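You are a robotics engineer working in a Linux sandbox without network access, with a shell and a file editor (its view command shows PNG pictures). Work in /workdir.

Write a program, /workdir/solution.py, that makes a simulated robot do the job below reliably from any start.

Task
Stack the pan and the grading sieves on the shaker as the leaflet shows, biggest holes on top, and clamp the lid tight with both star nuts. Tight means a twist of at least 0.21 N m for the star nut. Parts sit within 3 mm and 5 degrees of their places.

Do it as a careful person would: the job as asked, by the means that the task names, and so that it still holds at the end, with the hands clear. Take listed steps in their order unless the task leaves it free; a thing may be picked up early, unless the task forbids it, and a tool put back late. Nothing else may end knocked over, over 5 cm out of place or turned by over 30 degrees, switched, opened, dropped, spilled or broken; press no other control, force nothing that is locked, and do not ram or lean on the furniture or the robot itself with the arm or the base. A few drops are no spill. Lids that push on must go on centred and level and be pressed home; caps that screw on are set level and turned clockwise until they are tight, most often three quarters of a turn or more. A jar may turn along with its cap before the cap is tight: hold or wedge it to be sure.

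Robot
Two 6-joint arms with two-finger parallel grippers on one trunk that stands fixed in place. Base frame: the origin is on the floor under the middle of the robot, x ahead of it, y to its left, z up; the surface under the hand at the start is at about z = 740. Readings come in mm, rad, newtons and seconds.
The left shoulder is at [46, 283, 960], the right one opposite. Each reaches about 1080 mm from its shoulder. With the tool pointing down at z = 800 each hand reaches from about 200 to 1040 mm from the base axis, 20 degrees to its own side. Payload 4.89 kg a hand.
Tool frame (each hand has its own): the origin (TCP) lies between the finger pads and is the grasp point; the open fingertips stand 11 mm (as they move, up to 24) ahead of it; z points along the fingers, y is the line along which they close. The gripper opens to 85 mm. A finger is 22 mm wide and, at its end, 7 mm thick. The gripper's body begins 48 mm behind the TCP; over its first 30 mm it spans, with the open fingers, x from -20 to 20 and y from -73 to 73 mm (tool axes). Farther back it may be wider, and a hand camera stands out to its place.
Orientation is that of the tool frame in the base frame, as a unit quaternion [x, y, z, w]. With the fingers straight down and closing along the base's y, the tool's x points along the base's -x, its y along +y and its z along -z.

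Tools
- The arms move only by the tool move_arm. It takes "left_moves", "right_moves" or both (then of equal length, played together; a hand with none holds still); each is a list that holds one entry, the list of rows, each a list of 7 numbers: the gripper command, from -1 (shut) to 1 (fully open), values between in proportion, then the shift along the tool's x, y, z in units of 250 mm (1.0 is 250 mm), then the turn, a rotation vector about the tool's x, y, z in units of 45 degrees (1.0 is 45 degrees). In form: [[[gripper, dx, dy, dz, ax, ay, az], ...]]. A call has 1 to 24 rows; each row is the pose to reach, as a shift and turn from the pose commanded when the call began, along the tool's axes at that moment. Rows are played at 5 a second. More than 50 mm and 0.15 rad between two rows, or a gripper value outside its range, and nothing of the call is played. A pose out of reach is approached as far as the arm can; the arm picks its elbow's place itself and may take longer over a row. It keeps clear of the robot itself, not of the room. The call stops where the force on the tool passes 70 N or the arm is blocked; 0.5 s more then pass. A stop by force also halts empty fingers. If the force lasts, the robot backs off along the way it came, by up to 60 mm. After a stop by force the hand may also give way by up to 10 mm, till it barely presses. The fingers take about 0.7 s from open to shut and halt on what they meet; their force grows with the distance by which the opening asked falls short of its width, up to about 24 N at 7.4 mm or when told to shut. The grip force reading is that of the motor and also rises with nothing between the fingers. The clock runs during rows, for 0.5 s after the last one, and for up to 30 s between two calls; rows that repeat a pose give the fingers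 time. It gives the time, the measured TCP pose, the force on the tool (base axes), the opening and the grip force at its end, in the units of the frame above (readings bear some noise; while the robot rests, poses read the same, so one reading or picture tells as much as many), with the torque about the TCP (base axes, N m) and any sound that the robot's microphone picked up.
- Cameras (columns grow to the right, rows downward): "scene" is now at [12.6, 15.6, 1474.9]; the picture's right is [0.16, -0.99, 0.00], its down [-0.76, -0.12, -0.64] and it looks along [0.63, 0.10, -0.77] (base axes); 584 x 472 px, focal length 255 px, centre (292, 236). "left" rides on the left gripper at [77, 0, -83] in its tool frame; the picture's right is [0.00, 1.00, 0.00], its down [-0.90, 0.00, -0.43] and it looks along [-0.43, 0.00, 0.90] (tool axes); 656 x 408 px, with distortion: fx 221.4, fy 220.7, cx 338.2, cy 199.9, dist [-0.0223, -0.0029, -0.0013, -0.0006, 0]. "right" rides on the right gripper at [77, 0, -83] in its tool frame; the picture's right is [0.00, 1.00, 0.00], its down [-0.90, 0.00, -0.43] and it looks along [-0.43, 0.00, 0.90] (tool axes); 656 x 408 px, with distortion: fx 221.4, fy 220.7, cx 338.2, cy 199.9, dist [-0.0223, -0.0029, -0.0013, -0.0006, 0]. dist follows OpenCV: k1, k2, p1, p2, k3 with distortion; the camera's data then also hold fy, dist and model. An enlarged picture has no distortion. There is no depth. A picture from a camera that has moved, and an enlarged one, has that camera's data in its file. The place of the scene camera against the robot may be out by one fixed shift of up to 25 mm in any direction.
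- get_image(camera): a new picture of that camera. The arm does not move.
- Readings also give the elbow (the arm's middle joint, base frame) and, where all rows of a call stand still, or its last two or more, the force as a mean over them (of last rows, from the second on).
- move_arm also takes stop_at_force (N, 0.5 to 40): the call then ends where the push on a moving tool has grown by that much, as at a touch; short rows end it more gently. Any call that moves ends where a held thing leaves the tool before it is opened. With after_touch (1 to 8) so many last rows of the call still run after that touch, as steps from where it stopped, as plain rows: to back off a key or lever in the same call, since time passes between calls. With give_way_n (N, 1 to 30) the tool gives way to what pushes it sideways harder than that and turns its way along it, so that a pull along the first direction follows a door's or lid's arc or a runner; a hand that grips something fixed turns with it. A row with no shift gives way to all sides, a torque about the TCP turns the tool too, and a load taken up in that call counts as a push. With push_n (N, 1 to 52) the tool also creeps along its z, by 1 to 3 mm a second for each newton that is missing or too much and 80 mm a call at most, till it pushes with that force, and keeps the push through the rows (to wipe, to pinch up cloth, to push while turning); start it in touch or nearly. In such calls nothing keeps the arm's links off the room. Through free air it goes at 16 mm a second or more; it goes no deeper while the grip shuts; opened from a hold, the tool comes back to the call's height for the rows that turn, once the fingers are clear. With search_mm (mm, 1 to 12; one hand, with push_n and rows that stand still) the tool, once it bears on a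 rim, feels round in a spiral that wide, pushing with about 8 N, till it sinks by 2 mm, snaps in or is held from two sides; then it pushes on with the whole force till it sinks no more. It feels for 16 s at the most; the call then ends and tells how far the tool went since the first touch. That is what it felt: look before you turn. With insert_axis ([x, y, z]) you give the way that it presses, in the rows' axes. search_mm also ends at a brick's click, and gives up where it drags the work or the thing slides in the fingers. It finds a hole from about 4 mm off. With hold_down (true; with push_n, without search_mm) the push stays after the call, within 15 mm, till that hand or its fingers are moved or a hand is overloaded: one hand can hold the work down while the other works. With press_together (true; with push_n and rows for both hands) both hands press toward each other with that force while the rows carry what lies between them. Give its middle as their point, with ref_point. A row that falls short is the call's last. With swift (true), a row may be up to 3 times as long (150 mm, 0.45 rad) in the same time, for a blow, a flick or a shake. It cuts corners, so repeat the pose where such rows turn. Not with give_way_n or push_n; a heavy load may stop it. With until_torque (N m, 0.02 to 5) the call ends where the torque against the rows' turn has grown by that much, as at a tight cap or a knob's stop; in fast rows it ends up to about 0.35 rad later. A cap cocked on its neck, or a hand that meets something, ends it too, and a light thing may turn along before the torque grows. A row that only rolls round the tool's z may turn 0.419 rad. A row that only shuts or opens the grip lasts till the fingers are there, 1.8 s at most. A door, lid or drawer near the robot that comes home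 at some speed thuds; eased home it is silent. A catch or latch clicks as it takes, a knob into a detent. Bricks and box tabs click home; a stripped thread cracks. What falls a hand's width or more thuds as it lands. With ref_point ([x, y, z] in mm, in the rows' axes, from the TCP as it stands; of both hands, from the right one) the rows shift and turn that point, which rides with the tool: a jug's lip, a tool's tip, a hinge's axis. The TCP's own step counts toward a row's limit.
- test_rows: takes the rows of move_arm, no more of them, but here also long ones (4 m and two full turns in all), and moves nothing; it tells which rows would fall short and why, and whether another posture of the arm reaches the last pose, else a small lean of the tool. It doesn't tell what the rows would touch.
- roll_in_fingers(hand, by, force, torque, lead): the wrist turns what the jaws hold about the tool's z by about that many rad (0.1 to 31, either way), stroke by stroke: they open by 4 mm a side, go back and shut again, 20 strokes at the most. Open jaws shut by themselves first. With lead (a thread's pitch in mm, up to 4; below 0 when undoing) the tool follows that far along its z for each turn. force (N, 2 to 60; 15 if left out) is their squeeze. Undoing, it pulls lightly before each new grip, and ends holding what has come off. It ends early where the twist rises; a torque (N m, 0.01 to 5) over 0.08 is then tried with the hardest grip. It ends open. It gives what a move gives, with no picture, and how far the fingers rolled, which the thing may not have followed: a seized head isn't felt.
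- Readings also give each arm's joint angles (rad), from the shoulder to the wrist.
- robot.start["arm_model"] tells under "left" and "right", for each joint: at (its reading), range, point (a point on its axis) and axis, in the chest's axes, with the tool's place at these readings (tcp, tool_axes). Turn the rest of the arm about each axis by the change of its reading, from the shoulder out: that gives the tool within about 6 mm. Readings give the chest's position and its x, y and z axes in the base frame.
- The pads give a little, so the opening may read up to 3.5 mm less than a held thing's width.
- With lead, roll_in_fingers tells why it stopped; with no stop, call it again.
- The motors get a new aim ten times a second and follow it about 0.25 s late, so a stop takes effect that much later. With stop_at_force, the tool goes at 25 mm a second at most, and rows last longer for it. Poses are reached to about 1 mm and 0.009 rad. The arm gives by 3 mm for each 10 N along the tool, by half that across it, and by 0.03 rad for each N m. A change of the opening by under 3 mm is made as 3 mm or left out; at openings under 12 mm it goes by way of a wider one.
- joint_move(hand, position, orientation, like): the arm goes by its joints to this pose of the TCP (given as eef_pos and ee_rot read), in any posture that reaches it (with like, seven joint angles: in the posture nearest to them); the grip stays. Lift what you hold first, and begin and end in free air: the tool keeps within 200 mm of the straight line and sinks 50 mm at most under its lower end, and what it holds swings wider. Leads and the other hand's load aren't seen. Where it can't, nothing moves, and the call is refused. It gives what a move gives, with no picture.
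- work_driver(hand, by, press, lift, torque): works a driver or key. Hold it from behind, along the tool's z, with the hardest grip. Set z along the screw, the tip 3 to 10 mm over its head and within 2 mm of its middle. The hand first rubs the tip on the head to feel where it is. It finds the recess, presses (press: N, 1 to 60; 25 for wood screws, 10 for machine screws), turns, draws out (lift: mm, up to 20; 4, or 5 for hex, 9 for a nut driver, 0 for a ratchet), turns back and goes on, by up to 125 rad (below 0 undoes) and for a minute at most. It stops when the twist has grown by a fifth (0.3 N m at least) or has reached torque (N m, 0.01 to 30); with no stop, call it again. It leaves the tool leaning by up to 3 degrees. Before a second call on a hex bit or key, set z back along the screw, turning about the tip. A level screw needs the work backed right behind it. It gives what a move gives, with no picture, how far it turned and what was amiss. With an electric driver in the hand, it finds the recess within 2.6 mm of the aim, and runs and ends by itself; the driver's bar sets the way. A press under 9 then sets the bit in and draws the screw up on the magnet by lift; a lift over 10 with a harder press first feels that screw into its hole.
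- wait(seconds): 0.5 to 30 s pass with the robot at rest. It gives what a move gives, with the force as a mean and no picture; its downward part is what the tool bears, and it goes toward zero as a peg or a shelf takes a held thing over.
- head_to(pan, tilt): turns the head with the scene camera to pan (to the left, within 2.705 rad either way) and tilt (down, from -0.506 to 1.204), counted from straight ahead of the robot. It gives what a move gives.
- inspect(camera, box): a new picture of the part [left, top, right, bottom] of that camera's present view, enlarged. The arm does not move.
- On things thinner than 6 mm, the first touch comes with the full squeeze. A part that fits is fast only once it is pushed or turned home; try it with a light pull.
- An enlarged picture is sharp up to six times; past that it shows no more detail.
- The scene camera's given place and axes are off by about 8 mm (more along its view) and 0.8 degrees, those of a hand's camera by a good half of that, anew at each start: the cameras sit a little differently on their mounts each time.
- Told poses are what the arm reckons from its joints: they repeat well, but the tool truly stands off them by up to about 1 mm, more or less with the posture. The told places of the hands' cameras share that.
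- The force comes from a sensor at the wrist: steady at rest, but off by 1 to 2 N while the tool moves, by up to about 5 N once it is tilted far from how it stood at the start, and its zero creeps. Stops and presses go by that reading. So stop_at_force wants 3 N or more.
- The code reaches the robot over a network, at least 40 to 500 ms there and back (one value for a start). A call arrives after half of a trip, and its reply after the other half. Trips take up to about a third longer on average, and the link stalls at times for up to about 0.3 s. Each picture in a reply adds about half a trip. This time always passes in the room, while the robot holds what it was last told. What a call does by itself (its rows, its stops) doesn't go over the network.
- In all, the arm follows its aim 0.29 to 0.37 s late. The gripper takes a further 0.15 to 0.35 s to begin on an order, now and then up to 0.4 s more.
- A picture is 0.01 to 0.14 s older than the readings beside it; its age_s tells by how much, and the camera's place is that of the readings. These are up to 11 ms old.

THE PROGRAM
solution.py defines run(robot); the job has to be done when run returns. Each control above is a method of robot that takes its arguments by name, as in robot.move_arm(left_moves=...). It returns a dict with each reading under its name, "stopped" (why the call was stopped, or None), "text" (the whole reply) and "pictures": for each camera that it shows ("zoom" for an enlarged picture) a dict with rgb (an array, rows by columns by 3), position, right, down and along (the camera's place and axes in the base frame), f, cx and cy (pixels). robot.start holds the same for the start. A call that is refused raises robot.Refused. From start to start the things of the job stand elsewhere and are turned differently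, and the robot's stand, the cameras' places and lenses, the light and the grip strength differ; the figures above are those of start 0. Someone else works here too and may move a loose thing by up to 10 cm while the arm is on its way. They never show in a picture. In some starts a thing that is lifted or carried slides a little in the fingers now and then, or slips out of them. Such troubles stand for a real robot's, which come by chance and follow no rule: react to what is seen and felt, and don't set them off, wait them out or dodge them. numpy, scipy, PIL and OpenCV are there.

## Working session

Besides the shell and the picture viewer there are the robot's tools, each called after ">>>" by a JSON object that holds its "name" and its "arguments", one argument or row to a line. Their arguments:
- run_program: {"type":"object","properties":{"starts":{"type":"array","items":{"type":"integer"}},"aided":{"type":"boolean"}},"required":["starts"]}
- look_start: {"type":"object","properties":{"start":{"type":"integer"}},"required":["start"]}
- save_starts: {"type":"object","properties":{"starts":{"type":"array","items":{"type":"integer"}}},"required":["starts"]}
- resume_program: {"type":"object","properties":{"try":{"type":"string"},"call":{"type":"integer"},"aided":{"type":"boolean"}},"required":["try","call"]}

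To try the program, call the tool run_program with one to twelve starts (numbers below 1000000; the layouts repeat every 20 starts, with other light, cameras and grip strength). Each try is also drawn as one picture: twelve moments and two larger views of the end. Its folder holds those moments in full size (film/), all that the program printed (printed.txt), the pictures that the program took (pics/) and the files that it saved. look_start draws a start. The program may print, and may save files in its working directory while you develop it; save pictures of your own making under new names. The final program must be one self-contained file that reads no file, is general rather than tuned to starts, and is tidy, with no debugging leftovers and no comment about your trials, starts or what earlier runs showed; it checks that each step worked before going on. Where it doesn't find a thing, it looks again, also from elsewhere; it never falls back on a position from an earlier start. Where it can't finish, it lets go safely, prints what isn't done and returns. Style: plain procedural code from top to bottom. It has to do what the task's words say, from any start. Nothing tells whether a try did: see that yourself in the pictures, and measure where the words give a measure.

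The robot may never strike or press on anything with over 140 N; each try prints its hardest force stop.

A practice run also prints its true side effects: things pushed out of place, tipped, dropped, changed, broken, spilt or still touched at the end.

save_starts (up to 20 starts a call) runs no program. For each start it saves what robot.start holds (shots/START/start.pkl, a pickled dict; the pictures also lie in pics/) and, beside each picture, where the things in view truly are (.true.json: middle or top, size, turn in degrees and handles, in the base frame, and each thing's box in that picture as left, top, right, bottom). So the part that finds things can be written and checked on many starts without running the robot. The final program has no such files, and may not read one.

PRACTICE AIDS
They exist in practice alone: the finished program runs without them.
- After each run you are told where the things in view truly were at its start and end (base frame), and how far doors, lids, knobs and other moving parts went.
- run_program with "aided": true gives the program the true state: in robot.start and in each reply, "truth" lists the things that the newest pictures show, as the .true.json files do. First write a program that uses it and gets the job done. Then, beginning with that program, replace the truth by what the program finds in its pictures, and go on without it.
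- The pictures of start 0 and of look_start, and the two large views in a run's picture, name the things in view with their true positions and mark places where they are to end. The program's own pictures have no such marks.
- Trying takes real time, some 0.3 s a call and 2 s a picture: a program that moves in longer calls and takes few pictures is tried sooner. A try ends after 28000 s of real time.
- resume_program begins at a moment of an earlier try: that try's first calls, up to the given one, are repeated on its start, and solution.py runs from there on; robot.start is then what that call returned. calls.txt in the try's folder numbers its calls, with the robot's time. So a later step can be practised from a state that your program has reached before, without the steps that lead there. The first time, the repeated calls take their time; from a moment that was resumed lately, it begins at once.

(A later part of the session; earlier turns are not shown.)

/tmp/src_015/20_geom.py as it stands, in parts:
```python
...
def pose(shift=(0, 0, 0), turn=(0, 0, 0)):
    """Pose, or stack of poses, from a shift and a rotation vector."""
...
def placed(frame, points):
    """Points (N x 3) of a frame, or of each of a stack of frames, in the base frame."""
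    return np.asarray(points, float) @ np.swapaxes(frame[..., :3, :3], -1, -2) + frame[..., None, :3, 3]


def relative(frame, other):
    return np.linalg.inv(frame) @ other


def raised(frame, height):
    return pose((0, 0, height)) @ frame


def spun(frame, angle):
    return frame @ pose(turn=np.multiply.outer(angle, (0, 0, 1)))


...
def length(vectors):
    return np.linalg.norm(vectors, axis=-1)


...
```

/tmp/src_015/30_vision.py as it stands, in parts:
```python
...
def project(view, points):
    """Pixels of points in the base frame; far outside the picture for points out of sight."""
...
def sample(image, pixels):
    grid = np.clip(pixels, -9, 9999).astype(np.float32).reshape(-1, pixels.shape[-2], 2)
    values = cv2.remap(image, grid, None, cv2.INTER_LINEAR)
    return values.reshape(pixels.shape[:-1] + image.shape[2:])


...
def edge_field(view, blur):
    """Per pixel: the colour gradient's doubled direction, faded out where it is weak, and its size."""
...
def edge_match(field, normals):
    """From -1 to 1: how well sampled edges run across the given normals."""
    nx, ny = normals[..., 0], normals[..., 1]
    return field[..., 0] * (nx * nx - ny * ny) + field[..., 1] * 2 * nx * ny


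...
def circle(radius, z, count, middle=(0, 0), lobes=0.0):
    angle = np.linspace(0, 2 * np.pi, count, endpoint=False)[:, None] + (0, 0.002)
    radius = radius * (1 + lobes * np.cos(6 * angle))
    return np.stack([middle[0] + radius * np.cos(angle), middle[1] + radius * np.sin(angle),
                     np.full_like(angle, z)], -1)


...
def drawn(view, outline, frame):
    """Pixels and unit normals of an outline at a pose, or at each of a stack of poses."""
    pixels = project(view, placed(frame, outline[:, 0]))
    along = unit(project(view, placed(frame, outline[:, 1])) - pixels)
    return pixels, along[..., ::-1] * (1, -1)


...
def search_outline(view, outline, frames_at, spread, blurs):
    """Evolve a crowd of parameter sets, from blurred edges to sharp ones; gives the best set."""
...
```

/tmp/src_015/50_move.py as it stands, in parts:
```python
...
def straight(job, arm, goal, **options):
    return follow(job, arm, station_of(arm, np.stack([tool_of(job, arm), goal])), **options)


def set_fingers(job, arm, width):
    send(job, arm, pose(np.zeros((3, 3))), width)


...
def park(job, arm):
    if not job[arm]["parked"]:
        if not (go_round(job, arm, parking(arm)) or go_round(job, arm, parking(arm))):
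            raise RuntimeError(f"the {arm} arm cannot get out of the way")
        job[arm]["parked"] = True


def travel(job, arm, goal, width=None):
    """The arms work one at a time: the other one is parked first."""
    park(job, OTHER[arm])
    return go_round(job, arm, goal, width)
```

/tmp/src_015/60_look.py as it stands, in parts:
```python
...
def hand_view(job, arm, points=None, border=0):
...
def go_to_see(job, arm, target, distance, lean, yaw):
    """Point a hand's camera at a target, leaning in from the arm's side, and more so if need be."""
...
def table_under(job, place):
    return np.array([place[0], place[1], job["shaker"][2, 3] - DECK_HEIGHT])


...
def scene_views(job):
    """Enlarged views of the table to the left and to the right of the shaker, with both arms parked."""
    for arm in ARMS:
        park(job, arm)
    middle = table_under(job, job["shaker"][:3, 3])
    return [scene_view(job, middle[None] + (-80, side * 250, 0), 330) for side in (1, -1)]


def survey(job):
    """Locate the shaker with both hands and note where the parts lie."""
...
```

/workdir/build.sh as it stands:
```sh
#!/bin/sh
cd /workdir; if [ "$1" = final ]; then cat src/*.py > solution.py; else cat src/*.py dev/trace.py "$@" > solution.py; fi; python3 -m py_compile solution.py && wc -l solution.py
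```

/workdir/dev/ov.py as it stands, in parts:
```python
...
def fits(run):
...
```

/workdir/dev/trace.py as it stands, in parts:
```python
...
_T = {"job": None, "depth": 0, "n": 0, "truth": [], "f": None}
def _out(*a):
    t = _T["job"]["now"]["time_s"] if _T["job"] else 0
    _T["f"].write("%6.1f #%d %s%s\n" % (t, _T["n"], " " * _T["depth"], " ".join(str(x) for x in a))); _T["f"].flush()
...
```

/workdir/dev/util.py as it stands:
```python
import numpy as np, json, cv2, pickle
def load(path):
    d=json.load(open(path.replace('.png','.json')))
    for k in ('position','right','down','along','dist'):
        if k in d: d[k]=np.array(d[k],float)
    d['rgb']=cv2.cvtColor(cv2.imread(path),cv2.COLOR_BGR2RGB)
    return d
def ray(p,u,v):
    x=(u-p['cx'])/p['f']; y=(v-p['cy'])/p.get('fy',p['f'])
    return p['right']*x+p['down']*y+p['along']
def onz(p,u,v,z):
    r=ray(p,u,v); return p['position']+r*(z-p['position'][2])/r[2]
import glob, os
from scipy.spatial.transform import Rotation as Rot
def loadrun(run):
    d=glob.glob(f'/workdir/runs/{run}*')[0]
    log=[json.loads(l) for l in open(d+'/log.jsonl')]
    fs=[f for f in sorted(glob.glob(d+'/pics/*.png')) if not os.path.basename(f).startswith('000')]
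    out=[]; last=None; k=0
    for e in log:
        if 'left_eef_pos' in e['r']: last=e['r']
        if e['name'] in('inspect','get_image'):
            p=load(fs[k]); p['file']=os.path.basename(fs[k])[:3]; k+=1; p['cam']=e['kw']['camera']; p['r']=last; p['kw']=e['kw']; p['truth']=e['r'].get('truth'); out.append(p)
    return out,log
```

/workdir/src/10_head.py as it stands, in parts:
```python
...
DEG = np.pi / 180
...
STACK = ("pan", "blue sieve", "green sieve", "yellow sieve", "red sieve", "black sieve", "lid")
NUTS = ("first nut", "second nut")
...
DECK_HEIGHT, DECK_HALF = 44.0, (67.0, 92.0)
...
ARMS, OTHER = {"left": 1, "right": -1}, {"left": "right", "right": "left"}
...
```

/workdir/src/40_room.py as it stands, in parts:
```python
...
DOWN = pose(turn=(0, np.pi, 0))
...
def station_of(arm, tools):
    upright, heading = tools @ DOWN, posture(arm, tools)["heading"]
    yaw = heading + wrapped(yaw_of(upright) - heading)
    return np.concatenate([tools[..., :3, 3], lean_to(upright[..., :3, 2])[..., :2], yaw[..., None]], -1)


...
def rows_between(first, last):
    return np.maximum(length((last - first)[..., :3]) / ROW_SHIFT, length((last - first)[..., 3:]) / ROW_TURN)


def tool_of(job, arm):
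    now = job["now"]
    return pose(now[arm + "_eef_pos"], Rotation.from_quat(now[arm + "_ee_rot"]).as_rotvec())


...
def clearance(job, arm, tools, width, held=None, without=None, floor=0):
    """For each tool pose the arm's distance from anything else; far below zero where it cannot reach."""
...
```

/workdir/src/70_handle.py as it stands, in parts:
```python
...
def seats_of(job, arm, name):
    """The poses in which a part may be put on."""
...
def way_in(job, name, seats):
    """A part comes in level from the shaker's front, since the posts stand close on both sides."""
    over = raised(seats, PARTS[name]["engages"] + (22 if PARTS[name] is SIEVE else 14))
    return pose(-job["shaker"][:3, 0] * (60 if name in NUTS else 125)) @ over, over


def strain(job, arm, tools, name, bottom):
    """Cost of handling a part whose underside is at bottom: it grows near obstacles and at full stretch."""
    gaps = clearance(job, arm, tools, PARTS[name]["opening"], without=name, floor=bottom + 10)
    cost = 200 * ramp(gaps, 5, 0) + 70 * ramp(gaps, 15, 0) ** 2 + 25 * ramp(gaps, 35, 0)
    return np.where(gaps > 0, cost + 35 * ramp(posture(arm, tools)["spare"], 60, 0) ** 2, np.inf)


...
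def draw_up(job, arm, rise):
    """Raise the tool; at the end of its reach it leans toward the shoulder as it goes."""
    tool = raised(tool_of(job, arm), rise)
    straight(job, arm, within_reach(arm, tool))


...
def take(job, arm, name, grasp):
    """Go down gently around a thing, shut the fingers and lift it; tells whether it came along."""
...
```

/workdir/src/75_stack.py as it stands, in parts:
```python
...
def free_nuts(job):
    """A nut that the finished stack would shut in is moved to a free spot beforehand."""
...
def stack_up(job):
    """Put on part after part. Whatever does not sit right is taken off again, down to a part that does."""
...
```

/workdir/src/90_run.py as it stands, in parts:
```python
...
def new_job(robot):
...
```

View /tmp/a.png

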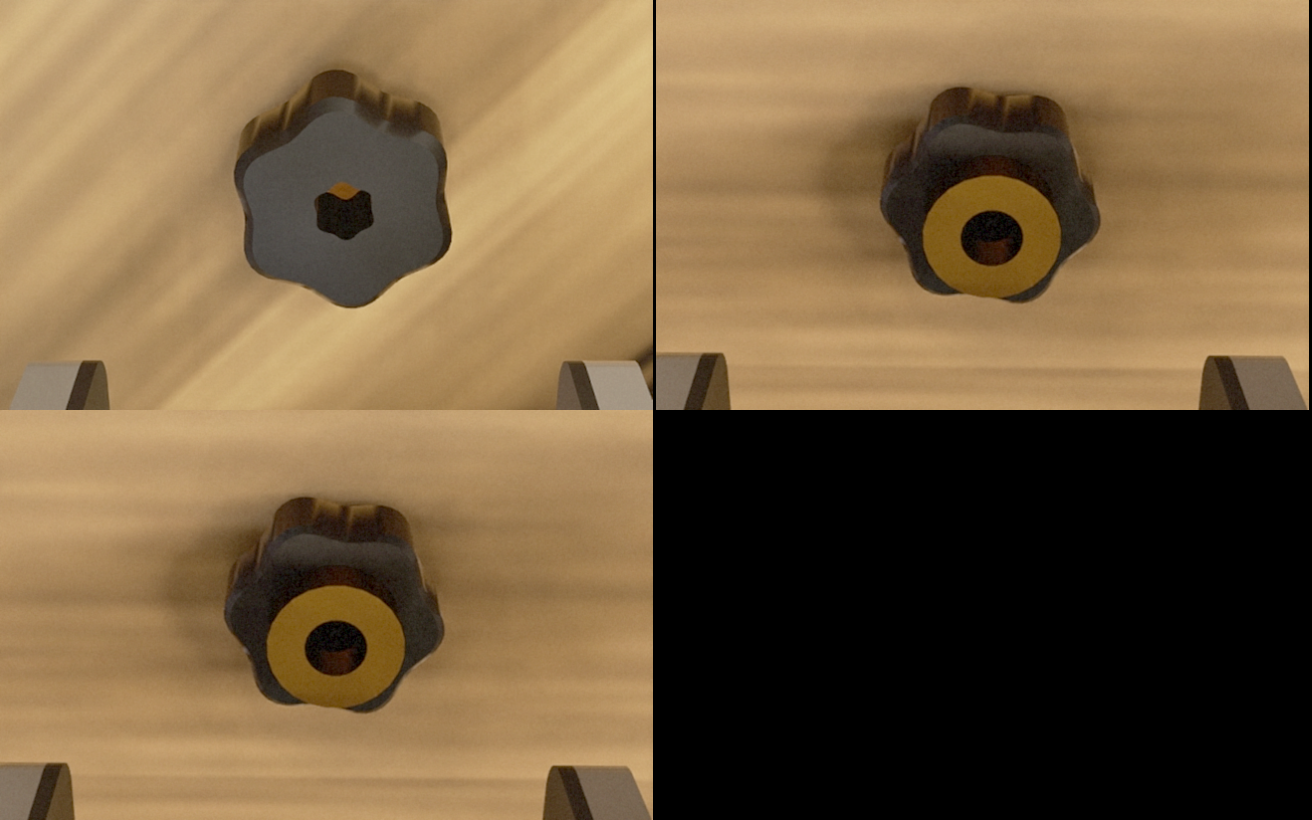

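```bash
cd /workdir; python3 - <<'E'
import json
for l in open('runs/016_start19/log.jsonl'):
    e=json.loads(l)
    if e['n']==245:
        for t in e['r']['truth']:
            if 'nut' in t['name'] or 'shak' in t['name']: print(t)
        print(e['r']['text'][:600])
E
grep -n "left the tool" -A8 runs/015_start22/trace.txt | cut -c1-200 | head -40;  grep -n "left the tool" -A8 runs/015_start26/trace.txt | cut -c1-200; cat dev/data.py | head -60
```

```text
{'name': 'star nut', 'centre': [620.0, -30.0, 980.0], 'size': [31.0, 31.0, 20.0], 'yaw': 146.0, 'tilt': 0, 'foot_top_z': [970.0, 990.0]}
{'name': 'star nut', 'centre': [523.0, -35.0, 751.0], 'size': [31.0, 31.0, 20.0], 'yaw': -139.0, 'tilt': 178, 'foot_top_z': [740.0, 762.0]}
time_s: 443.9
left_eef_pos: [392.0, 480.9, 1061.0]
left_ee_rot: [0.002, 1.0, 0.0, 0.0]
left_ft_force: [0.4, -0.3, -0.4]
left_ft_torque: [0.05, 0.06, -0.03]
left_width: 44.4
left_finger_force: 0.1
left_joint angles: [-0.59, -0.438, 0.0, 2.115, 1.677, 1.571, -0.593]
left_elbow: [-86.1, 314.1, 1345.0]
right_eef_pos: [498.7, 43.3, 979.2]
right_ee_rot: [0.391, 0.921, 0.0, 0.003]
right_ft_force: [0.8, 0.1, -0.3]
right_ft_torque: [-0.03, 0.12, -0.02]
right_width: 0.0
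right_finger_force: 22.0
right_joint angles: [0.602, 0.374, 0.0, 1.548, 1.923, 1.574, 1.405]
right_elbow: [184.1, -326.1, 1356.1]
right
220: 661.9 #253  ! stopped stopped in row 5 (right hand): the held thing left the tool; the commanded pose is now the
221- 663.5 #253  take ( right green sieve <[ 552.5 -124.2  774.3] y-120.0 t0.3>) -> True z 844.2 F [0.2, 0.6, -0.3] T 0.0 w 0.0 28.1 
222- 663.5 #253  > find_fallen ( right)
223- 667.0 #256   assign () -> (green sieve) [('green sieve', 0.86)] 
224- 667.0 #257   fit_thing (green sieve) -> (<[ 594.4 -146.7  739.5] y0.0 t0.1> 0.73) TRUE [595.0, -147.0] [740.0, 774.0] y43.0 t0 
225- 667.0 #257   locate ( right green sieve) -> True  
226- 667.0 #257  find_fallen ( right) -> None  
227- 667.0 #257  best_grasp ( green sieve) -> (right <[ 546.2 -133.8  774.6] y-105.0 t0.1>)  
228- 670.1 #258  travel ( right <[ 546.2 -133.8  844.6] y-105.0 t0.1> 26) -> True  
--
234: 679.6 #265  ! stopped stopped in row 5 (right hand): the held thing left the tool; the commanded pose is now the
235- 681.2 #265  travel ( right <[596.1  27.5 901.2] y-75.1 t0.0>) -> False  
236- 681.2 #265  > find_fallen ( right)
237- 685.0 #268   assign () -> (green sieve second nut) [('second nut', 0.56), ('green sieve', 0.83)] 
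238- 685.0 #269   fit_thing (green sieve) -> (<[609.5 -71.6 739.1] y0.0 t0.4> 0.80) TRUE [611.0, -72.0] [740.0, 774.0] y54.0 t0 
239- 685.0 #269   locate ( right green sieve) -> True  
240- 685.0 #269  find_fallen ( right) -> None  
241- 685.0 #269  best_grasp ( green sieve) -> (right <[559.6 -71.4 774.3] y-90.0 t0.4>)  
242- 688.3 #270  travel ( right <[559.6 -71.4 844.3] y-90.0 t0.4> 26) -> True  
--
440:1232.6 #474  ! stopped stopped in row 5 (right hand): the held thing left the tool; the commanded pose is now the
441-1234.2 #474  take ( right red sieve <[ 861.4 -295.3  774.2] y-135.0 t0.4>) -> True z 843.7 F [0.2, 1.1, -0.1] T -0.02 w 0.0 28.1 
442-1234.2 #474  > find_fallen ( right)
443-1237.7 #477   assign () -> (red sieve) [('red sieve', 0.85)] 
444-1237.7 #478   fit_thing (red sieve) -> (<[ 896.  -329.5  739.4] y0.0 t0.1> 0.66) TRUE [896.0, -330.0] [740.0, 774.0] y75.0 t0 
445-1237.7 #478   fit_thing (red sieve) -> (<[ 896.  -329.5  739.4] y-0.1 t0.1> 0.67) TRUE [896.0, -330.0] [740.0, 774.0] y75.0 t0 
446-1237.7 #478   locate ( right red sieve) -> True  cpu 1.4
447-1237.7 #478  find_fallen ( right) -> None  cpu 1.4
448-1237.7 #478  best_grasp ( red sieve) -> (right <[ 860.6 -294.2  774.4] y-135.0 t0.1>)  
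176: 533.0 #217  ! stopped stopped in row 6 (right hand): the held thing left the tool; the commanded pose is now the
177- 534.5 #217  travel ( right <[497.1 -72.6 902.5] y-75.2 t0.0>) -> False  
178- 534.5 #217  > find_fallen ( right)
179- 538.0 #220   assign () -> (green sieve) [('green sieve', 0.9)] 
180- 538.0 #221   fit_thing (green sieve) -> (<[ 532.  -113.4  740.7] y0.0 t0.2> 0.81) TRUE [532.0, -114.0] [740.0, 774.0] y-142.0 t0 
181- 538.0 #221   locate ( right green sieve) -> True  
182- 538.0 #221  find_fallen ( right) -> None  
183- 538.0 #221  best_grasp ( green sieve) -> (right <[ 482.  -113.3  775.6] y-90.0 t0.2>)  
184- 541.1 #222  travel ( right <[ 482.  -113.3  845.6] y-90.0 t0.2> 26) -> True  
import sys,time; sys.path.insert(0,'/workdir/dev')
from util import *
np.set_printoptions(suppress=True,linewidth=200,precision=2)
for f in sorted(glob.glob('/workdir/src/*.py')): exec(compile(open(f).read(),f,'exec'))
NAMES=STACK+('lid','nut','nut')
def truth(s):
    T={}
    for c in('scene','left','right'):
        for t in json.load(open(f'/workdir/shots/{s%20}/pics/000_{c}.true.json'))['things']: T.setdefault(tuple(t['centre']),t)
    L=[t for t in json.load(open(f'/workdir/shots/{s%20}/pics/000_scene.true.json'))['things'] if t['name'] in('catch pan','grading sieve','clamp lid')]
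    assert len(L)==7
    return L+[t for t in T.values() if t['name']=='star nut']
NOM=pose([77,0,-83],Rot.from_matrix(np.array([[0,1,0],[-.9028,0,-.43],[-.43,0,.9028]]).T).as_rotvec())
def rawview(p):
    v=make_view(p,told_camera(p))
    if p['position'][2]<1400: v['tool']=v['camera']@np.linalg.inv(NOM); v['width']=85
    return v
def allviews():
    for s in range(20):
        d=pickle.load(open(f'/workdir/shots/{s}/start.pkl','rb'))
        for c in('scene','left','right'): yield s,c,rawview(d['pictures'][c])
    for d in sorted(glob.glob('/workdir/runs/010*')):
        for f in sorted(glob.glob(d+'/pics/00[4567]*.png')): yield int(d[-2:]),f.split('_')[-1][:-4],rawview(load(f))
```

```bash
cd /workdir/dev; cat > nut5.py <<'E'
from ov import *
for n,v,a,r in fits('016_start15'):
    if n==217: break
F=pose((330.2,123.3,759.4),(np.pi,0,0))
def rect(F,z,half=20,k=15):
    g=np.stack(np.broadcast_arrays(np.linspace(-half,half,2*half*k+1)[None,:],np.linspace(-half,half,2*half*k+1)[:,None],z),-1)
    im=sample(v['rgb'],project(v,g@F[:3,:3].T+F[:3,3]))[...,::-1]; return (255*(im/255.)**.5).astype(np.uint8).copy()
# fit hub circles
o=np.concatenate([circle(9,0,90),circle(4.1,0,50)])
x=search_outline(v,o,lambda x:pose(x[...,:3])@F,np.array([3,3,.01,1,1,1]),(8,4,2,1.5)); F=pose(x[:3])@F; print(F[:3,3])
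for R in (9,4.1):
    rs=np.arange(R-1,R+1,.05); sc=[]
    for r_ in rs:
        p,nn=drawn(v,circle(r_,0,90),F); f=sample(edge_field(v,1.2),p); sc.append((edge_match(f,nn)*f[...,2]).mean())
    print(rs[np.argmax(sc)])
ims=[]
for z in (0,8,9,19):
    im=rect(F,z)
    for R in (9,12.6,14.5,15.5): cv2.circle(im,(300,300),int(R*15),(255,0,255),1,cv2.LINE_AA)
    ims.append(im)
cv2.imwrite('/tmp/a.png',np.vstack([np.hstack(ims[:2]),np.hstack(ims[2:])]))
E
python3 nut5.py
```

```text
[330.47 123.01 759.4 ]
9.600000000000023
4.299999999999995
```

View /tmp/a.png

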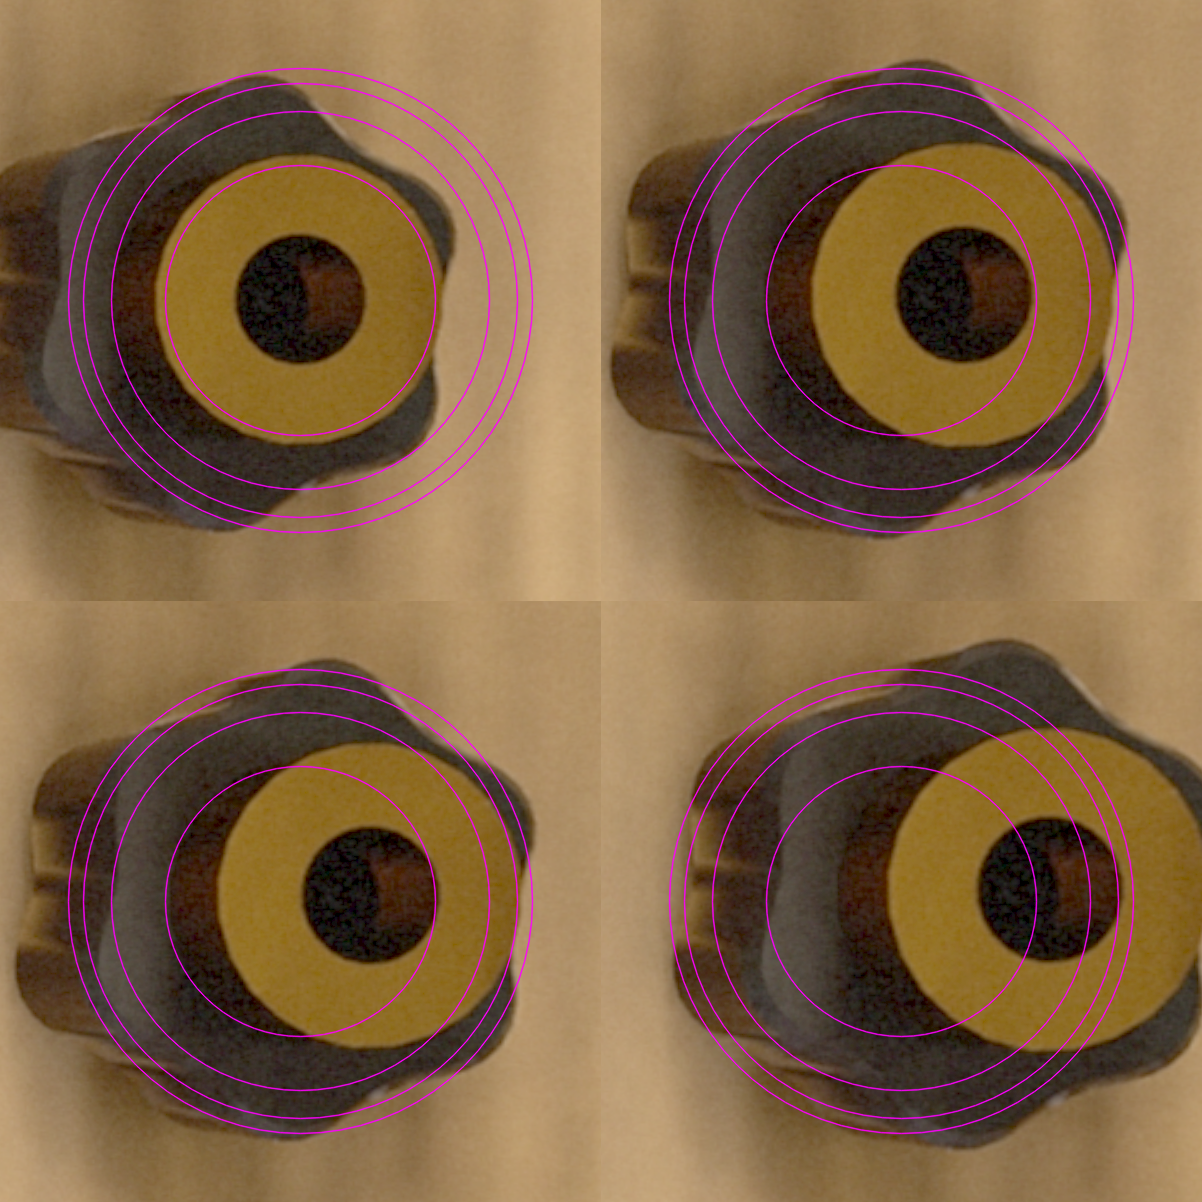

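```bash
cd /workdir; python3 - <<'E'
import json
for l in open('runs/016_start19/log.jsonl'):
    e=json.loads(l)
    if e['n'] in (244,246,247,248,250,251,292): print(e['n'],e['name'],str(e['r'].get('truth'))[-700:], list(e['r'].keys())[-5:])
E
sed -n 240,256p runs/016_start19/calls.txt | cut -c1-150; cat dev/util.py; cat dev/mock.py dev/mockall.sh; nproc
```

```text
244 move_arm e': 'grading sieve', 'centre': [620.0, 40.0, 913.0], 'size': [103.0, 103.0, 34.0], 'yaw': -115.0, 'tilt': 0, 'foot_top_z': [896.0, 930.0]}, {'name': 'grading sieve', 'centre': [620.0, 40.0, 941.0], 'size': [103.0, 103.0, 34.0], 'yaw': -54.0, 'tilt': 0, 'foot_top_z': [924.0, 958.0]}, {'name': 'clamp lid', 'centre': [620.0, 40.0, 973.0], 'size': [170.0, 104.0, 41.0], 'yaw': 90.0, 'tilt': 0, 'foot_top_z': [952.0, 993.0]}, {'name': 'star nut', 'centre': [620.0, -30.0, 980.0], 'size': [31.0, 31.0, 20.0], 'yaw': 146.0, 'tilt': 0, 'foot_top_z': [970.0, 990.0]}, {'name': 'star nut', 'centre': [521.0, -164.0, 820.0], 'size': [31.0, 31.0, 20.0], 'yaw': -139.0, 'tilt': 0, 'foot_top_z': [809.0, 830.0]}] ["right joints allow a turn about the tool's z of", 'chest position', 'chest axes', 'head pan, tilt', 'truth']
246 move_arm [] ["right joints allow a turn about the tool's z of", 'chest position', 'chest axes', 'head pan, tilt', 'truth']
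247 move_arm [] ["right joints allow a turn about the tool's z of", 'chest position', 'chest axes', 'head pan, tilt', 'truth']
248 get_image [] ['stopped', 'text', 'taken', 'truth']
250 inspect [] ['stopped', 'text', '2.89 times; it has an f, cx and cy of its own', 'truth']
251 inspect [] ['stopped', 'text', '2.77 times; it has an f, cx and cy of its own', 'truth']
292 get_image [] ['stopped', 'text', 'taken', 'truth']
240 433.8 s inspect
241 435.6 s move_arm
242 438.1 s move_arm
243 439.9 s move_arm
244 441.8 s move_arm
245 443.9 s move_arm
246 445.9 s move_arm
247 447.4 s move_arm
248 447.5 s get_image
249 451.1 s move_arm
250 451.1 s inspect
251 451.2 s inspect
252 456.0 s move_arm
253 456.1 s get_image
254 460.6 s move_arm
255 464.8 s move_arm
256 464.8 s get_image
import numpy as np, json, cv2, pickle
def load(path):
    d=json.load(open(path.replace('.png','.json')))
    for k in ('position','right','down','along','dist'):
        if k in d: d[k]=np.array(d[k],float)
    d['rgb']=cv2.cvtColor(cv2.imread(path),cv2.COLOR_BGR2RGB)
    return d
def ray(p,u,v):
    x=(u-p['cx'])/p['f']; y=(v-p['cy'])/p.get('fy',p['f'])
    return p['right']*x+p['down']*y+p['along']
def onz(p,u,v,z):
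    r=ray(p,u,v); return p['position']+r*(z-p['position'][2])/r[2]
import glob, os
from scipy.spatial.transform import Rotation as Rot
def loadrun(run):
    d=glob.glob(f'/workdir/runs/{run}*')[0]
    log=[json.loads(l) for l in open(d+'/log.jsonl')]
    fs=[f for f in sorted(glob.glob(d+'/pics/*.png')) if not os.path.basename(f).startswith('000')]
    out=[]; last=None; k=0
    for e in log:
        if 'left_eef_pos' in e['r']: last=e['r']
        if e['name'] in('inspect','get_image'):
            p=load(fs[k]); p['file']=os.path.basename(fs[k])[:3]; k+=1; p['cam']=e['kw']['camera']; p['r']=last; p['kw']=e['kw']; p['truth']=e['r'].get('truth'); out.append(p)
    return out,log
"""Planning only: the arm teleports, the truth stands in for the pictures."""
from data import *
import data; G=data.__dict__
SH={}
class Rb:
    Refused=KeyError
    def __init__(s,st): s.start=st; s.now=dict(st); s.t=0; s.bad=[]
    def move_arm(s,**kw):
        arm='left' if 'left_moves' in kw else 'right'; rows=np.array(kw[arm+'_moves'][0]); assert len(rows)<=24
        d=np.diff(np.vstack([np.zeros(7),rows]),axis=0); assert length(d[:,1:4]).max()*250<=50
        R=Rot.from_rotvec(np.vstack([np.zeros(3),rows[:,4:]])*45*DEG); m=(R[:-1].inv()*R[1:]).magnitude().max()
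        assert m<=(.419 if not rows[:,4:6].any() else .15),m
        T=tool_of({'now':s.now},arm)@pose(rows[:,1:4]*250,rows[:,4:]*45*DEG)
        if posture(arm,T)['spare'].min()<-2: s.bad.append(('reach',arm,T[-1,:3,3],posture(arm,T)['spare'].min()))
        w=(rows[-1,0]+1)*42.5
        if w<1: w=3.5 if PARTS[s.cur] is SIEVE else 30
        s.t+=len(rows)*.2+.8
        s.now=dict(s.now,**{arm+'_eef_pos':T[-1,:3,3],arm+'_ee_rot':Rot.from_matrix(T[-1,:3,:3]).as_quat(),arm+'_width':w,'stopped':'x' if kw.get('stop_at_force')==8 and rows[-1,3]<0 else None})
        return s.now
def trial(s,shift=(0,0,0),verbose=False):
    st=pickle.load(open(f'/workdir/shots/{s}/start.pkl','rb')); rb=Rb(st); T=truth(s); ev=[]
    sh=np.mean([spot(rawview(st['pictures'][c]),'shaker',(720,40,740),200)[0][1] for c in('scene',)],0)
    k=[x[0] for c in('left','right') for x in [spot(rawview(st['pictures'][c]),'shaker',sh,60)] if x]
    sh=np.round(((max(k,key=lambda x:x[0])[1] if k else sh)-[20,40,40])/50)*50+[20,40,40]+shift
    def survey(job):
        job['shaker']=pose(sh+(0,0,44)); job['back']=sh[0]+185
        for a in ARMS: job[a]['shaker']=job['shaker']; park(job,a)
        for a in ARMS: ev.append(sum(go_to_see(job,a,job['shaker'][:3,3],d,l,ARMS[a]*y) for d,l,y,_ in G['RING_VIEWS']))
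        job['things']={n:pose(np.add((*t['centre'][:2],740),shift),(0,0,t['yaw']*DEG)) for n,t in zip(STACK+NUTS,T)}
        job['first places']=np.array([f[:3,3] for f in job['things'].values()]); ev.append(int(rb.t))
    def tk(job,arm,name,grasp):
        rb.cur=name; ev.append('%s:%s%s'%(name[:3],arm[0].upper(),'/%d'%round(tilt_of(grasp@DOWN)/DEG) if tilt_of(grasp@DOWN)>.05 else '')); return take(job,arm,name,grasp)
    def sa(job,arm):
        n=job[arm]['held']['name']; set_aside(job,arm); ev.append('aside%s'%(job['things'][n][:2,3]-sh[:2]).round())
    def rt(job,arm,goal,width):
        r=route(job,arm,goal,width)
        if r is None: ev.append('NOROUTE%s'%goal[:3,3].round())
        if verbose: print(arm,job[arm]['held'] and job[arm]['held']['name'],None if r is None else (r*[1,1,1,57,57,57]).round().astype(int).tolist())
        return r
    def se(job,name): raise RuntimeError('search '+name)
    G.update(survey=survey,locate=lambda *a:True,check_hold=lambda *a:True,sits_right=lambda *a:True,aim_at_post=lambda j,a,s:s,tighten=lambda *a:.33,start_thread=lambda *a:0,close_up=lambda *a:0,fit_thing=lambda v,n,g,*a:(g,1),take=tk,set_aside=sa,route=rt,search=se,print=lambda *a:ev.append(a) if 'holds' not in a[0] and 'Not done' not in a[0] else 0)
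    t=time.time(); run(rb); print(s,sh[:2],'%ds cpu %ds'%(rb.t,time.time()-t),*ev,rb.bad[:3])
if __name__=='__main__':
    for s in (map(int,sys.argv[1:]) if sys.argv[1:] else range(20)): trial(s,verbose=len(sys.argv)==2)
cd /workdir/dev; export OMP_NUM_THREADS=1 OPENBLAS_NUM_THREADS=1
(python3 mock.py 0 1 2 3 4 5 6 7 8 9 > /tmp/m1 2>&1 &  python3 mock.py 10 12 13 14 15 16 17 18 19 > /tmp/m2 2>&1; wait); cat /tmp/m1 /tmp/m2 | cut -c1-250
2
```

```bash
cd /workdir; python3 - <<'E'
import json,glob
for d in sorted(glob.glob('runs/01[456]*')):
    try: L=[json.loads(l) for l in open(d+'/log.jsonl')]
    except: continue
    w=[e for e in L if e['r'].get('truth')]
    print(d[5:],len(L),w[-1]['n'],w[-1]['r'].get('time_s'),sum(e['name']=='move_arm' for e in L[:w[-1]['n']+1]),len(glob.glob(d+'/pics/*.png')),sorted(glob.glob(d+'/pics/*.png'))[-1][-14:], end=' | ')
E
python3 - <<'E'
import json
for l in open('/workdir/runs/016_start19/log.jsonl'):
    e=json.loads(l)
    if e['n'] in (245,246,248): print(e['r']['text'][-700:]); print('---')
E
```

```text
014_start15 412 411 None 344 70 s/462_zoom.png | 014_start16 474 473 1095.8 396 80 s/525_zoom.png | 014_start17 458 457 999.0 385 75 s/507_zoom.png | 014_start18 436 435 954.0 366 72 s/484_zoom.png | 014_start19 475 474 1044.2 397 80 s/525_zoom.png | 014_start20 410 409 855.8 343 69 s/457_zoom.png | 014_start22 585 584 1071.8 536 51 s/485_zoom.png | 014_start26 146 145 None 82 66 s/178_left.png | 015_start15 390 389 1028.6 341 51 s/377_zoom.png | 015_start16 250 249 616.3 211 41 s/285_zoom.png | 015_start17 406 405 872.1 357 51 s/375_zoom.png | 015_start18 63 62 132.3 39 26 s/064_zoom.png | 015_start19 354 353 819.3 301 55 s/392_zoom.png | 015_start20 408 407 1009.0 359 51 s/373_zoom.png | 015_start22 591 590 1523.0 500 93 s/566_zoom.png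 | 015_start26 261 260 609.1 218 45 s/295_zoom.png | 015_start5 439 438 1153.0 380 61 s/407_zoom.png | 015_start7 340 339 930.2 289 53 s/384_zoom.png | 016_start1 294 293 599.7 214 82 s/338_zoom.png | 016_start14 299 298 598.9 216 85 s/344_zoom.png | 016_start15 446 445 1087.8 281 167 /502_right.png | 016_start16 292 291 591.1 211 83 s/335_zoom.png | 016_start17 279 278 532.0 202 79 s/320_zoom.png | 016_start18 337 336 647.1 256 83 s/382_zoom.png | 016_start19 507 245 443.9 161 190 /563_right.png | 016_start4 317 316 679.8 228 91 s/362_zoom.png | 016_start5 309 308 663.2 225 86 s/353_zoom.png | 016_start7 311 310 736.6 224 89 s/359_zoom.png | 016_start8 302 301 666.7 219 85 s/348_zoom.png | 016_start9 332 331 664.5 242 92 s/378_zoom.png | 59, -0.438, 0.0, 2.115, 1.677, 1.571, -0.593]
left_elbow: [-86.1, 314.1, 1345.0]
right_eef_pos: [498.7, 43.3, 979.2]
right_ee_rot: [0.391, 0.921, 0.0, 0.003]
right_ft_force: [0.8, 0.1, -0.3]
right_ft_torque: [-0.03, 0.12, -0.02]
right_width: 0.0
right_finger_force: 22.0
right_joint angles: [0.602, 0.374, 0.0, 1.548, 1.923, 1.574, 1.405]
right_elbow: [184.1, -326.1, 1356.1]
right joints allow a turn about the tool's z of: [1.571, -4.363]
chest position: [-0.0, 0.2, 960.0]
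chest axes: [[1.0, 0.0, -0.0001], [0.0, 1.0, -0.0002], [0.0001, 0.0002, 1.0]]
head pan, tilt: [0.129, 0.951]
heard: thud
stopped in row 8 (right hand): the held thing left the tool; the commanded pose is now the measured one
---
_torque: [0.07, 0.06, -0.02]
left_width: 44.4
left_finger_force: 0.0
left_joint angles: [-0.59, -0.438, 0.0, 2.115, 1.677, 1.571, -0.593]
left_elbow: [-86.1, 314.1, 1345.0]
right_eef_pos: [498.7, 43.4, 979.3]
right_ee_rot: [0.391, 0.921, 0.0, 0.003]
right_ft_force: [0.8, 0.0, -0.3]
right_mean force: [0.75, -0.1, -0.38]
right_ft_torque: [-0.02, 0.13, -0.02]
right_width: 40.0
right_finger_force: 0.1
right_joint angles: [0.602, 0.374, 0.0, 1.546, 1.923, 1.574, 1.405]
right_elbow: [184.1, -326.1, 1356.1]
right joints allow a turn about the tool's z of: [1.571, -4.363]
chest position: [-0.1, 0.0, 960.0]
chest axes: [[1.0, 0.0, 0.0], [0.0, 1.0, 0.0], [0.0, 0.0, 1.0]]
head pan, tilt: [0.129, 0.951]
---
taken
---
```

```bash
cd /workdir; cat > dev/x_drop.py <<'E'

# ======== practice only: opens the fingers in mid-carry to stand for a slip
_D = {"armed": False, "rng": None}
class _Skip(Exception): pass
_send_rows = send_rows
def send_rows(job, arm, rows, **options):
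    if _D["armed"] and job[arm]["held"] and not options and length(rows[-1, 1:4]) * 250 > 80:
        _D["armed"] = False; name = job[arm]["held"]["name"]
        k = int(_D["rng"].integers(0, len(rows) - 1)); n = len(rows)
        rows = np.vstack([rows] + 4 * [rows[-1]])[:min(k + 3, 24)].copy(); rows[k:, 0] = (job["now"][arm + "_width"] + 22) / 42.5 - 1
        _send_rows(job, arm, rows); job["now"] = job["robot"].wait(seconds=1.0); _send_rows(job, arm, np.array([[-1.0, 0, 0, 0, 0, 0, 0]] * 2))
        _out("DROP", name, k, n, job["now"][arm + "_eef_pos"], [(t["name"][-4:], t["centre"], t["tilt"]) for t in _T["truth"] if t.get("tilt", 0) > 3])
        job["now"] = dict(job["now"], stopped="the held thing left the tool")
        if _D.get("skip") and any(t.get("tilt", 0) > 60 and "nut" not in t["name"] for t in _T["truth"]):
            job[arm]["held"] = None; raise _Skip()
        return False
    return _send_rows(job, arm, rows, **options)
E
cat > dev/x_nutdata.py <<'E'

_pick = pick
def pick(job, name):
    arm = _pick(job, name)
    if name in STACK and _D["rng"].random() < 0.35 and _D.setdefault("count", 0) < 4: _D["armed"] = True; _D["count"] += 1
    return arm
def _nuts(job, arm):
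    found = {}
    for cam in (arm, "scene"):
        for t in job["robot"].get_image(camera=cam).get("truth") or []:
            if t["name"] == "star nut": found[tuple(t["centre"])] = t
    return list(found.values())
def _true(job, arm):
    for k in range(3):
        N = [t for t in _nuts(job, arm) if length(np.array(t["centre"][:2]) - job["things"][NUTS[1]][:2, 3]) > 20]
        if N: return N[0]
        if k == 0: park(job, arm)
        else: go_to_see(job, arm, job["shaker"][:3, 3] + (100, 100 * ARMS[arm], -44), 400, 0, 140 * ARMS[arm])
    raise _Skip()
def _lean(p, yaw, lean): return spun(pose(p), yaw) @ DOWN @ pose(turn=(0, lean * DEG, 0)) @ pose((0, 0, -16))
def _choose(job, p, yaws, leans, arms=ARMS):
    best = (np.inf,)
    for arm in arms:
        for yaw, lean in zip(yaws, leans):
            t = _lean(p, yaw, lean); c = strain(job, arm, np.stack([t, raised(t, 70)]), NUTS[0], 739).max() + rows_between(station_of(arm, t), station_of(arm, tool_of(job, arm)))
            if clearance(job, arm, raised(t, 12), 44, without=NUTS[0]) > 0 and c < best[0]: best = (c, arm, t, yaw, lean)
    return best
def _shots(job, arm, t, f, tag, axis=None):
    hand_view(job, arm); v = hand_view(job, arm, np.array([t["centre"]]), 32)
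    import pickle
    pickle.dump((_T["n"], tag, t, axis, {k: x for k, x in v.items() if k not in ("edges", "rgb")}, job["shaker"], dict(job["things"])), f); f.flush()
def _cycle(job, arm, f):
    rng, name = _D["rng"], NUTS[0]; job["things"].pop(name, None); axis = None; table = job["shaker"][2, 3] - DECK_HEIGHT
    for step in range(3):
        t = _true(job, arm); _out("LIES", step, t); c = np.array(t["centre"]); job["fetching at"] = c[0]; c[2] = t["foot_top_z"][0] - 740 + table
        if c[2] < 700: raise _Skip()
        if step == 0:
            _shots(job, arm, t, f, "drop")
            if t["tilt"] > 20 or length(c[:2] - job["shaker"][:2, 3]) < 150:
                scene_views(job); a = "left" if c[1] > job["shaker"][1, 3] else "right"
                if go_to_see(job, a, table_under(job, job["shaker"][:3, 3]) + ((60, 120 * ARMS[a], 0) if c[0] > job["shaker"][0, 3] - 60 else (-220, 150 * ARMS[a], 0)), 400, 0, ARMS[a] * 140): _shots(job, a, t, f, "over")
        ch = (np.inf,)
        if t["tilt"] > 150: ch = _choose(job, c + (0, 0, 15), np.repeat(np.arange(24) * 15 * DEG, 2), [45, -45] * 24)
        elif t["tilt"] > 30 and axis is not None:
            c[:2] += 3 * np.array([np.cos(axis), np.sin(axis)]); ch = _choose(job, c + (0, 0, 15), [axis, axis + np.pi], [45, -45])
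        right = np.isfinite(ch[0])
        if not right:
            for lean in (0, 20, -20, 35, -35):
                ch = _choose(job, c + (0, 0, 12 + abs(lean) / 10), np.arange(24) * 15 * DEG, [lean] * 24)
                if np.isfinite(ch[0]): break
            else: _out("NOGRASP"); raise _Skip()
        _, arm, tool, yaw, lean = ch
        if not travel(job, arm, raised(tool, 70), 44): raise _Skip()
        _shots(job, arm, t, f, "near", axis)
        job["things"][name] = pose(c)
        if not take(job, arm, name, tool): job["things"].pop(name, None); continue
        if not right: break
        _shots(job, arm, dict(t, centre=placed(tool_of(job, arm), [(0, 0, 16)])[0]), f, "held", axis)
        opts = []
        for p in [job["shaker"][:3, 3] + (x, y, -44 + 14) for x in (-180, -250) for y in (-150, 0, 150)]:
            if length(p[:2] - job["things"][NUTS[1]][:2, 3]) > 100: opts.append(_choose(job, p, np.arange(24) * 15 * DEG, [lean - np.sign(lean) * min(t["tilt"], 90)] * 24, [arm]))
        ch = min(opts, key=lambda o: o[0])
        if not np.isfinite(ch[0]) or not travel(job, arm, raised(ch[2], 70)): _out("NOPLACE"); break
        straight(job, arm, raised(ch[2], 15)); straight(job, arm, raised(ch[2], -3), step=3, stop_at_force=4)
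        _out("PLACED", job["now"][arm + "_eef_pos"][2] - ch[2][2, 3], job["now"][arm + "_ft_force"], [(t["centre"], t["tilt"], t["foot_top_z"]) for t in _T["truth"] if "nut" in t["name"]])
        job[arm]["held"] = None; set_fingers(job, arm, 40); draw_up(job, arm, 70)
        axis = ch[3] + (lean < 0) * np.pi
    if job[arm]["held"]:
        seat = seats_of(job, arm, name)[24 * int(rng.integers(2))]
        goals = spun(raised(way_in(job, name, seat)[0], 27), np.arange(24) * 15 * DEG) @ DOWN
        cost = strain(job, arm, goals, name, 900) + rows_between(station_of(arm, goals), station_of(arm, tool_of(job, arm)))
        _D["armed"] = True; travel(job, arm, goals[cost.argmin()])
        job[arm]["held"] = None; set_fingers(job, arm, 40); draw_up(job, arm, 60)
    return arm
def _run(robot):
    job = new_job(robot); survey(job); _D["rng"] = np.random.default_rng(int(job["shaker"][0, 3] * 1000)); _D["skip"] = True
    try: free_nuts(job); stack_up(job)
    except (RuntimeError, _Skip) as e: print("stack:", repr(e))
    _D["skip"] = _D["armed"] = False; f = open("nuts.pkl", "wb"); arm = "left"
    for swap in range(2):
        try:
            for a in ARMS: job[a]["held"] = None; park(job, a)
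            while job["now"]["time_s"] < 1150: arm = _cycle(job, arm, f)
        except (RuntimeError, _Skip) as e:
            print("nuts:", repr(e))
            try: job["things"][NUTS[1]] = pose(np.subtract(_true(job, arm)["centre"], (0, 0, 10)))
            except _Skip: job["things"][NUTS[1]] = pose((0, 2000, 0))
E
./build.sh dev/x_drop.py dev/x_nutdata.py; cd dev; python3 - <<'E'
from data import *
def _lean(p, yaw, lean): return spun(pose(p), yaw) @ DOWN @ pose(turn=(0, lean * DEG, 0)) @ pose((0, 0, -16))
t=_lean((0,0,0),0,45); print(t)
inv=pose(turn=(np.pi,0,0)); h=relative(t,inv); print(_lean((0,0,0),0,-45)@h)
E
```

```text
1508 solution.py
[[-0.71  0.   -0.71 11.31]
 [ 0.    1.    0.    0.  ]
 [ 0.71  0.   -0.71 11.31]
 [ 0.    0.    0.    1.  ]]
[[-0. -0.  1.  0.]
 [ 0. -1. -0.  0.]
 [ 1. -0.  0.  0.]
 [ 0.  0.  0.  1.]]
```

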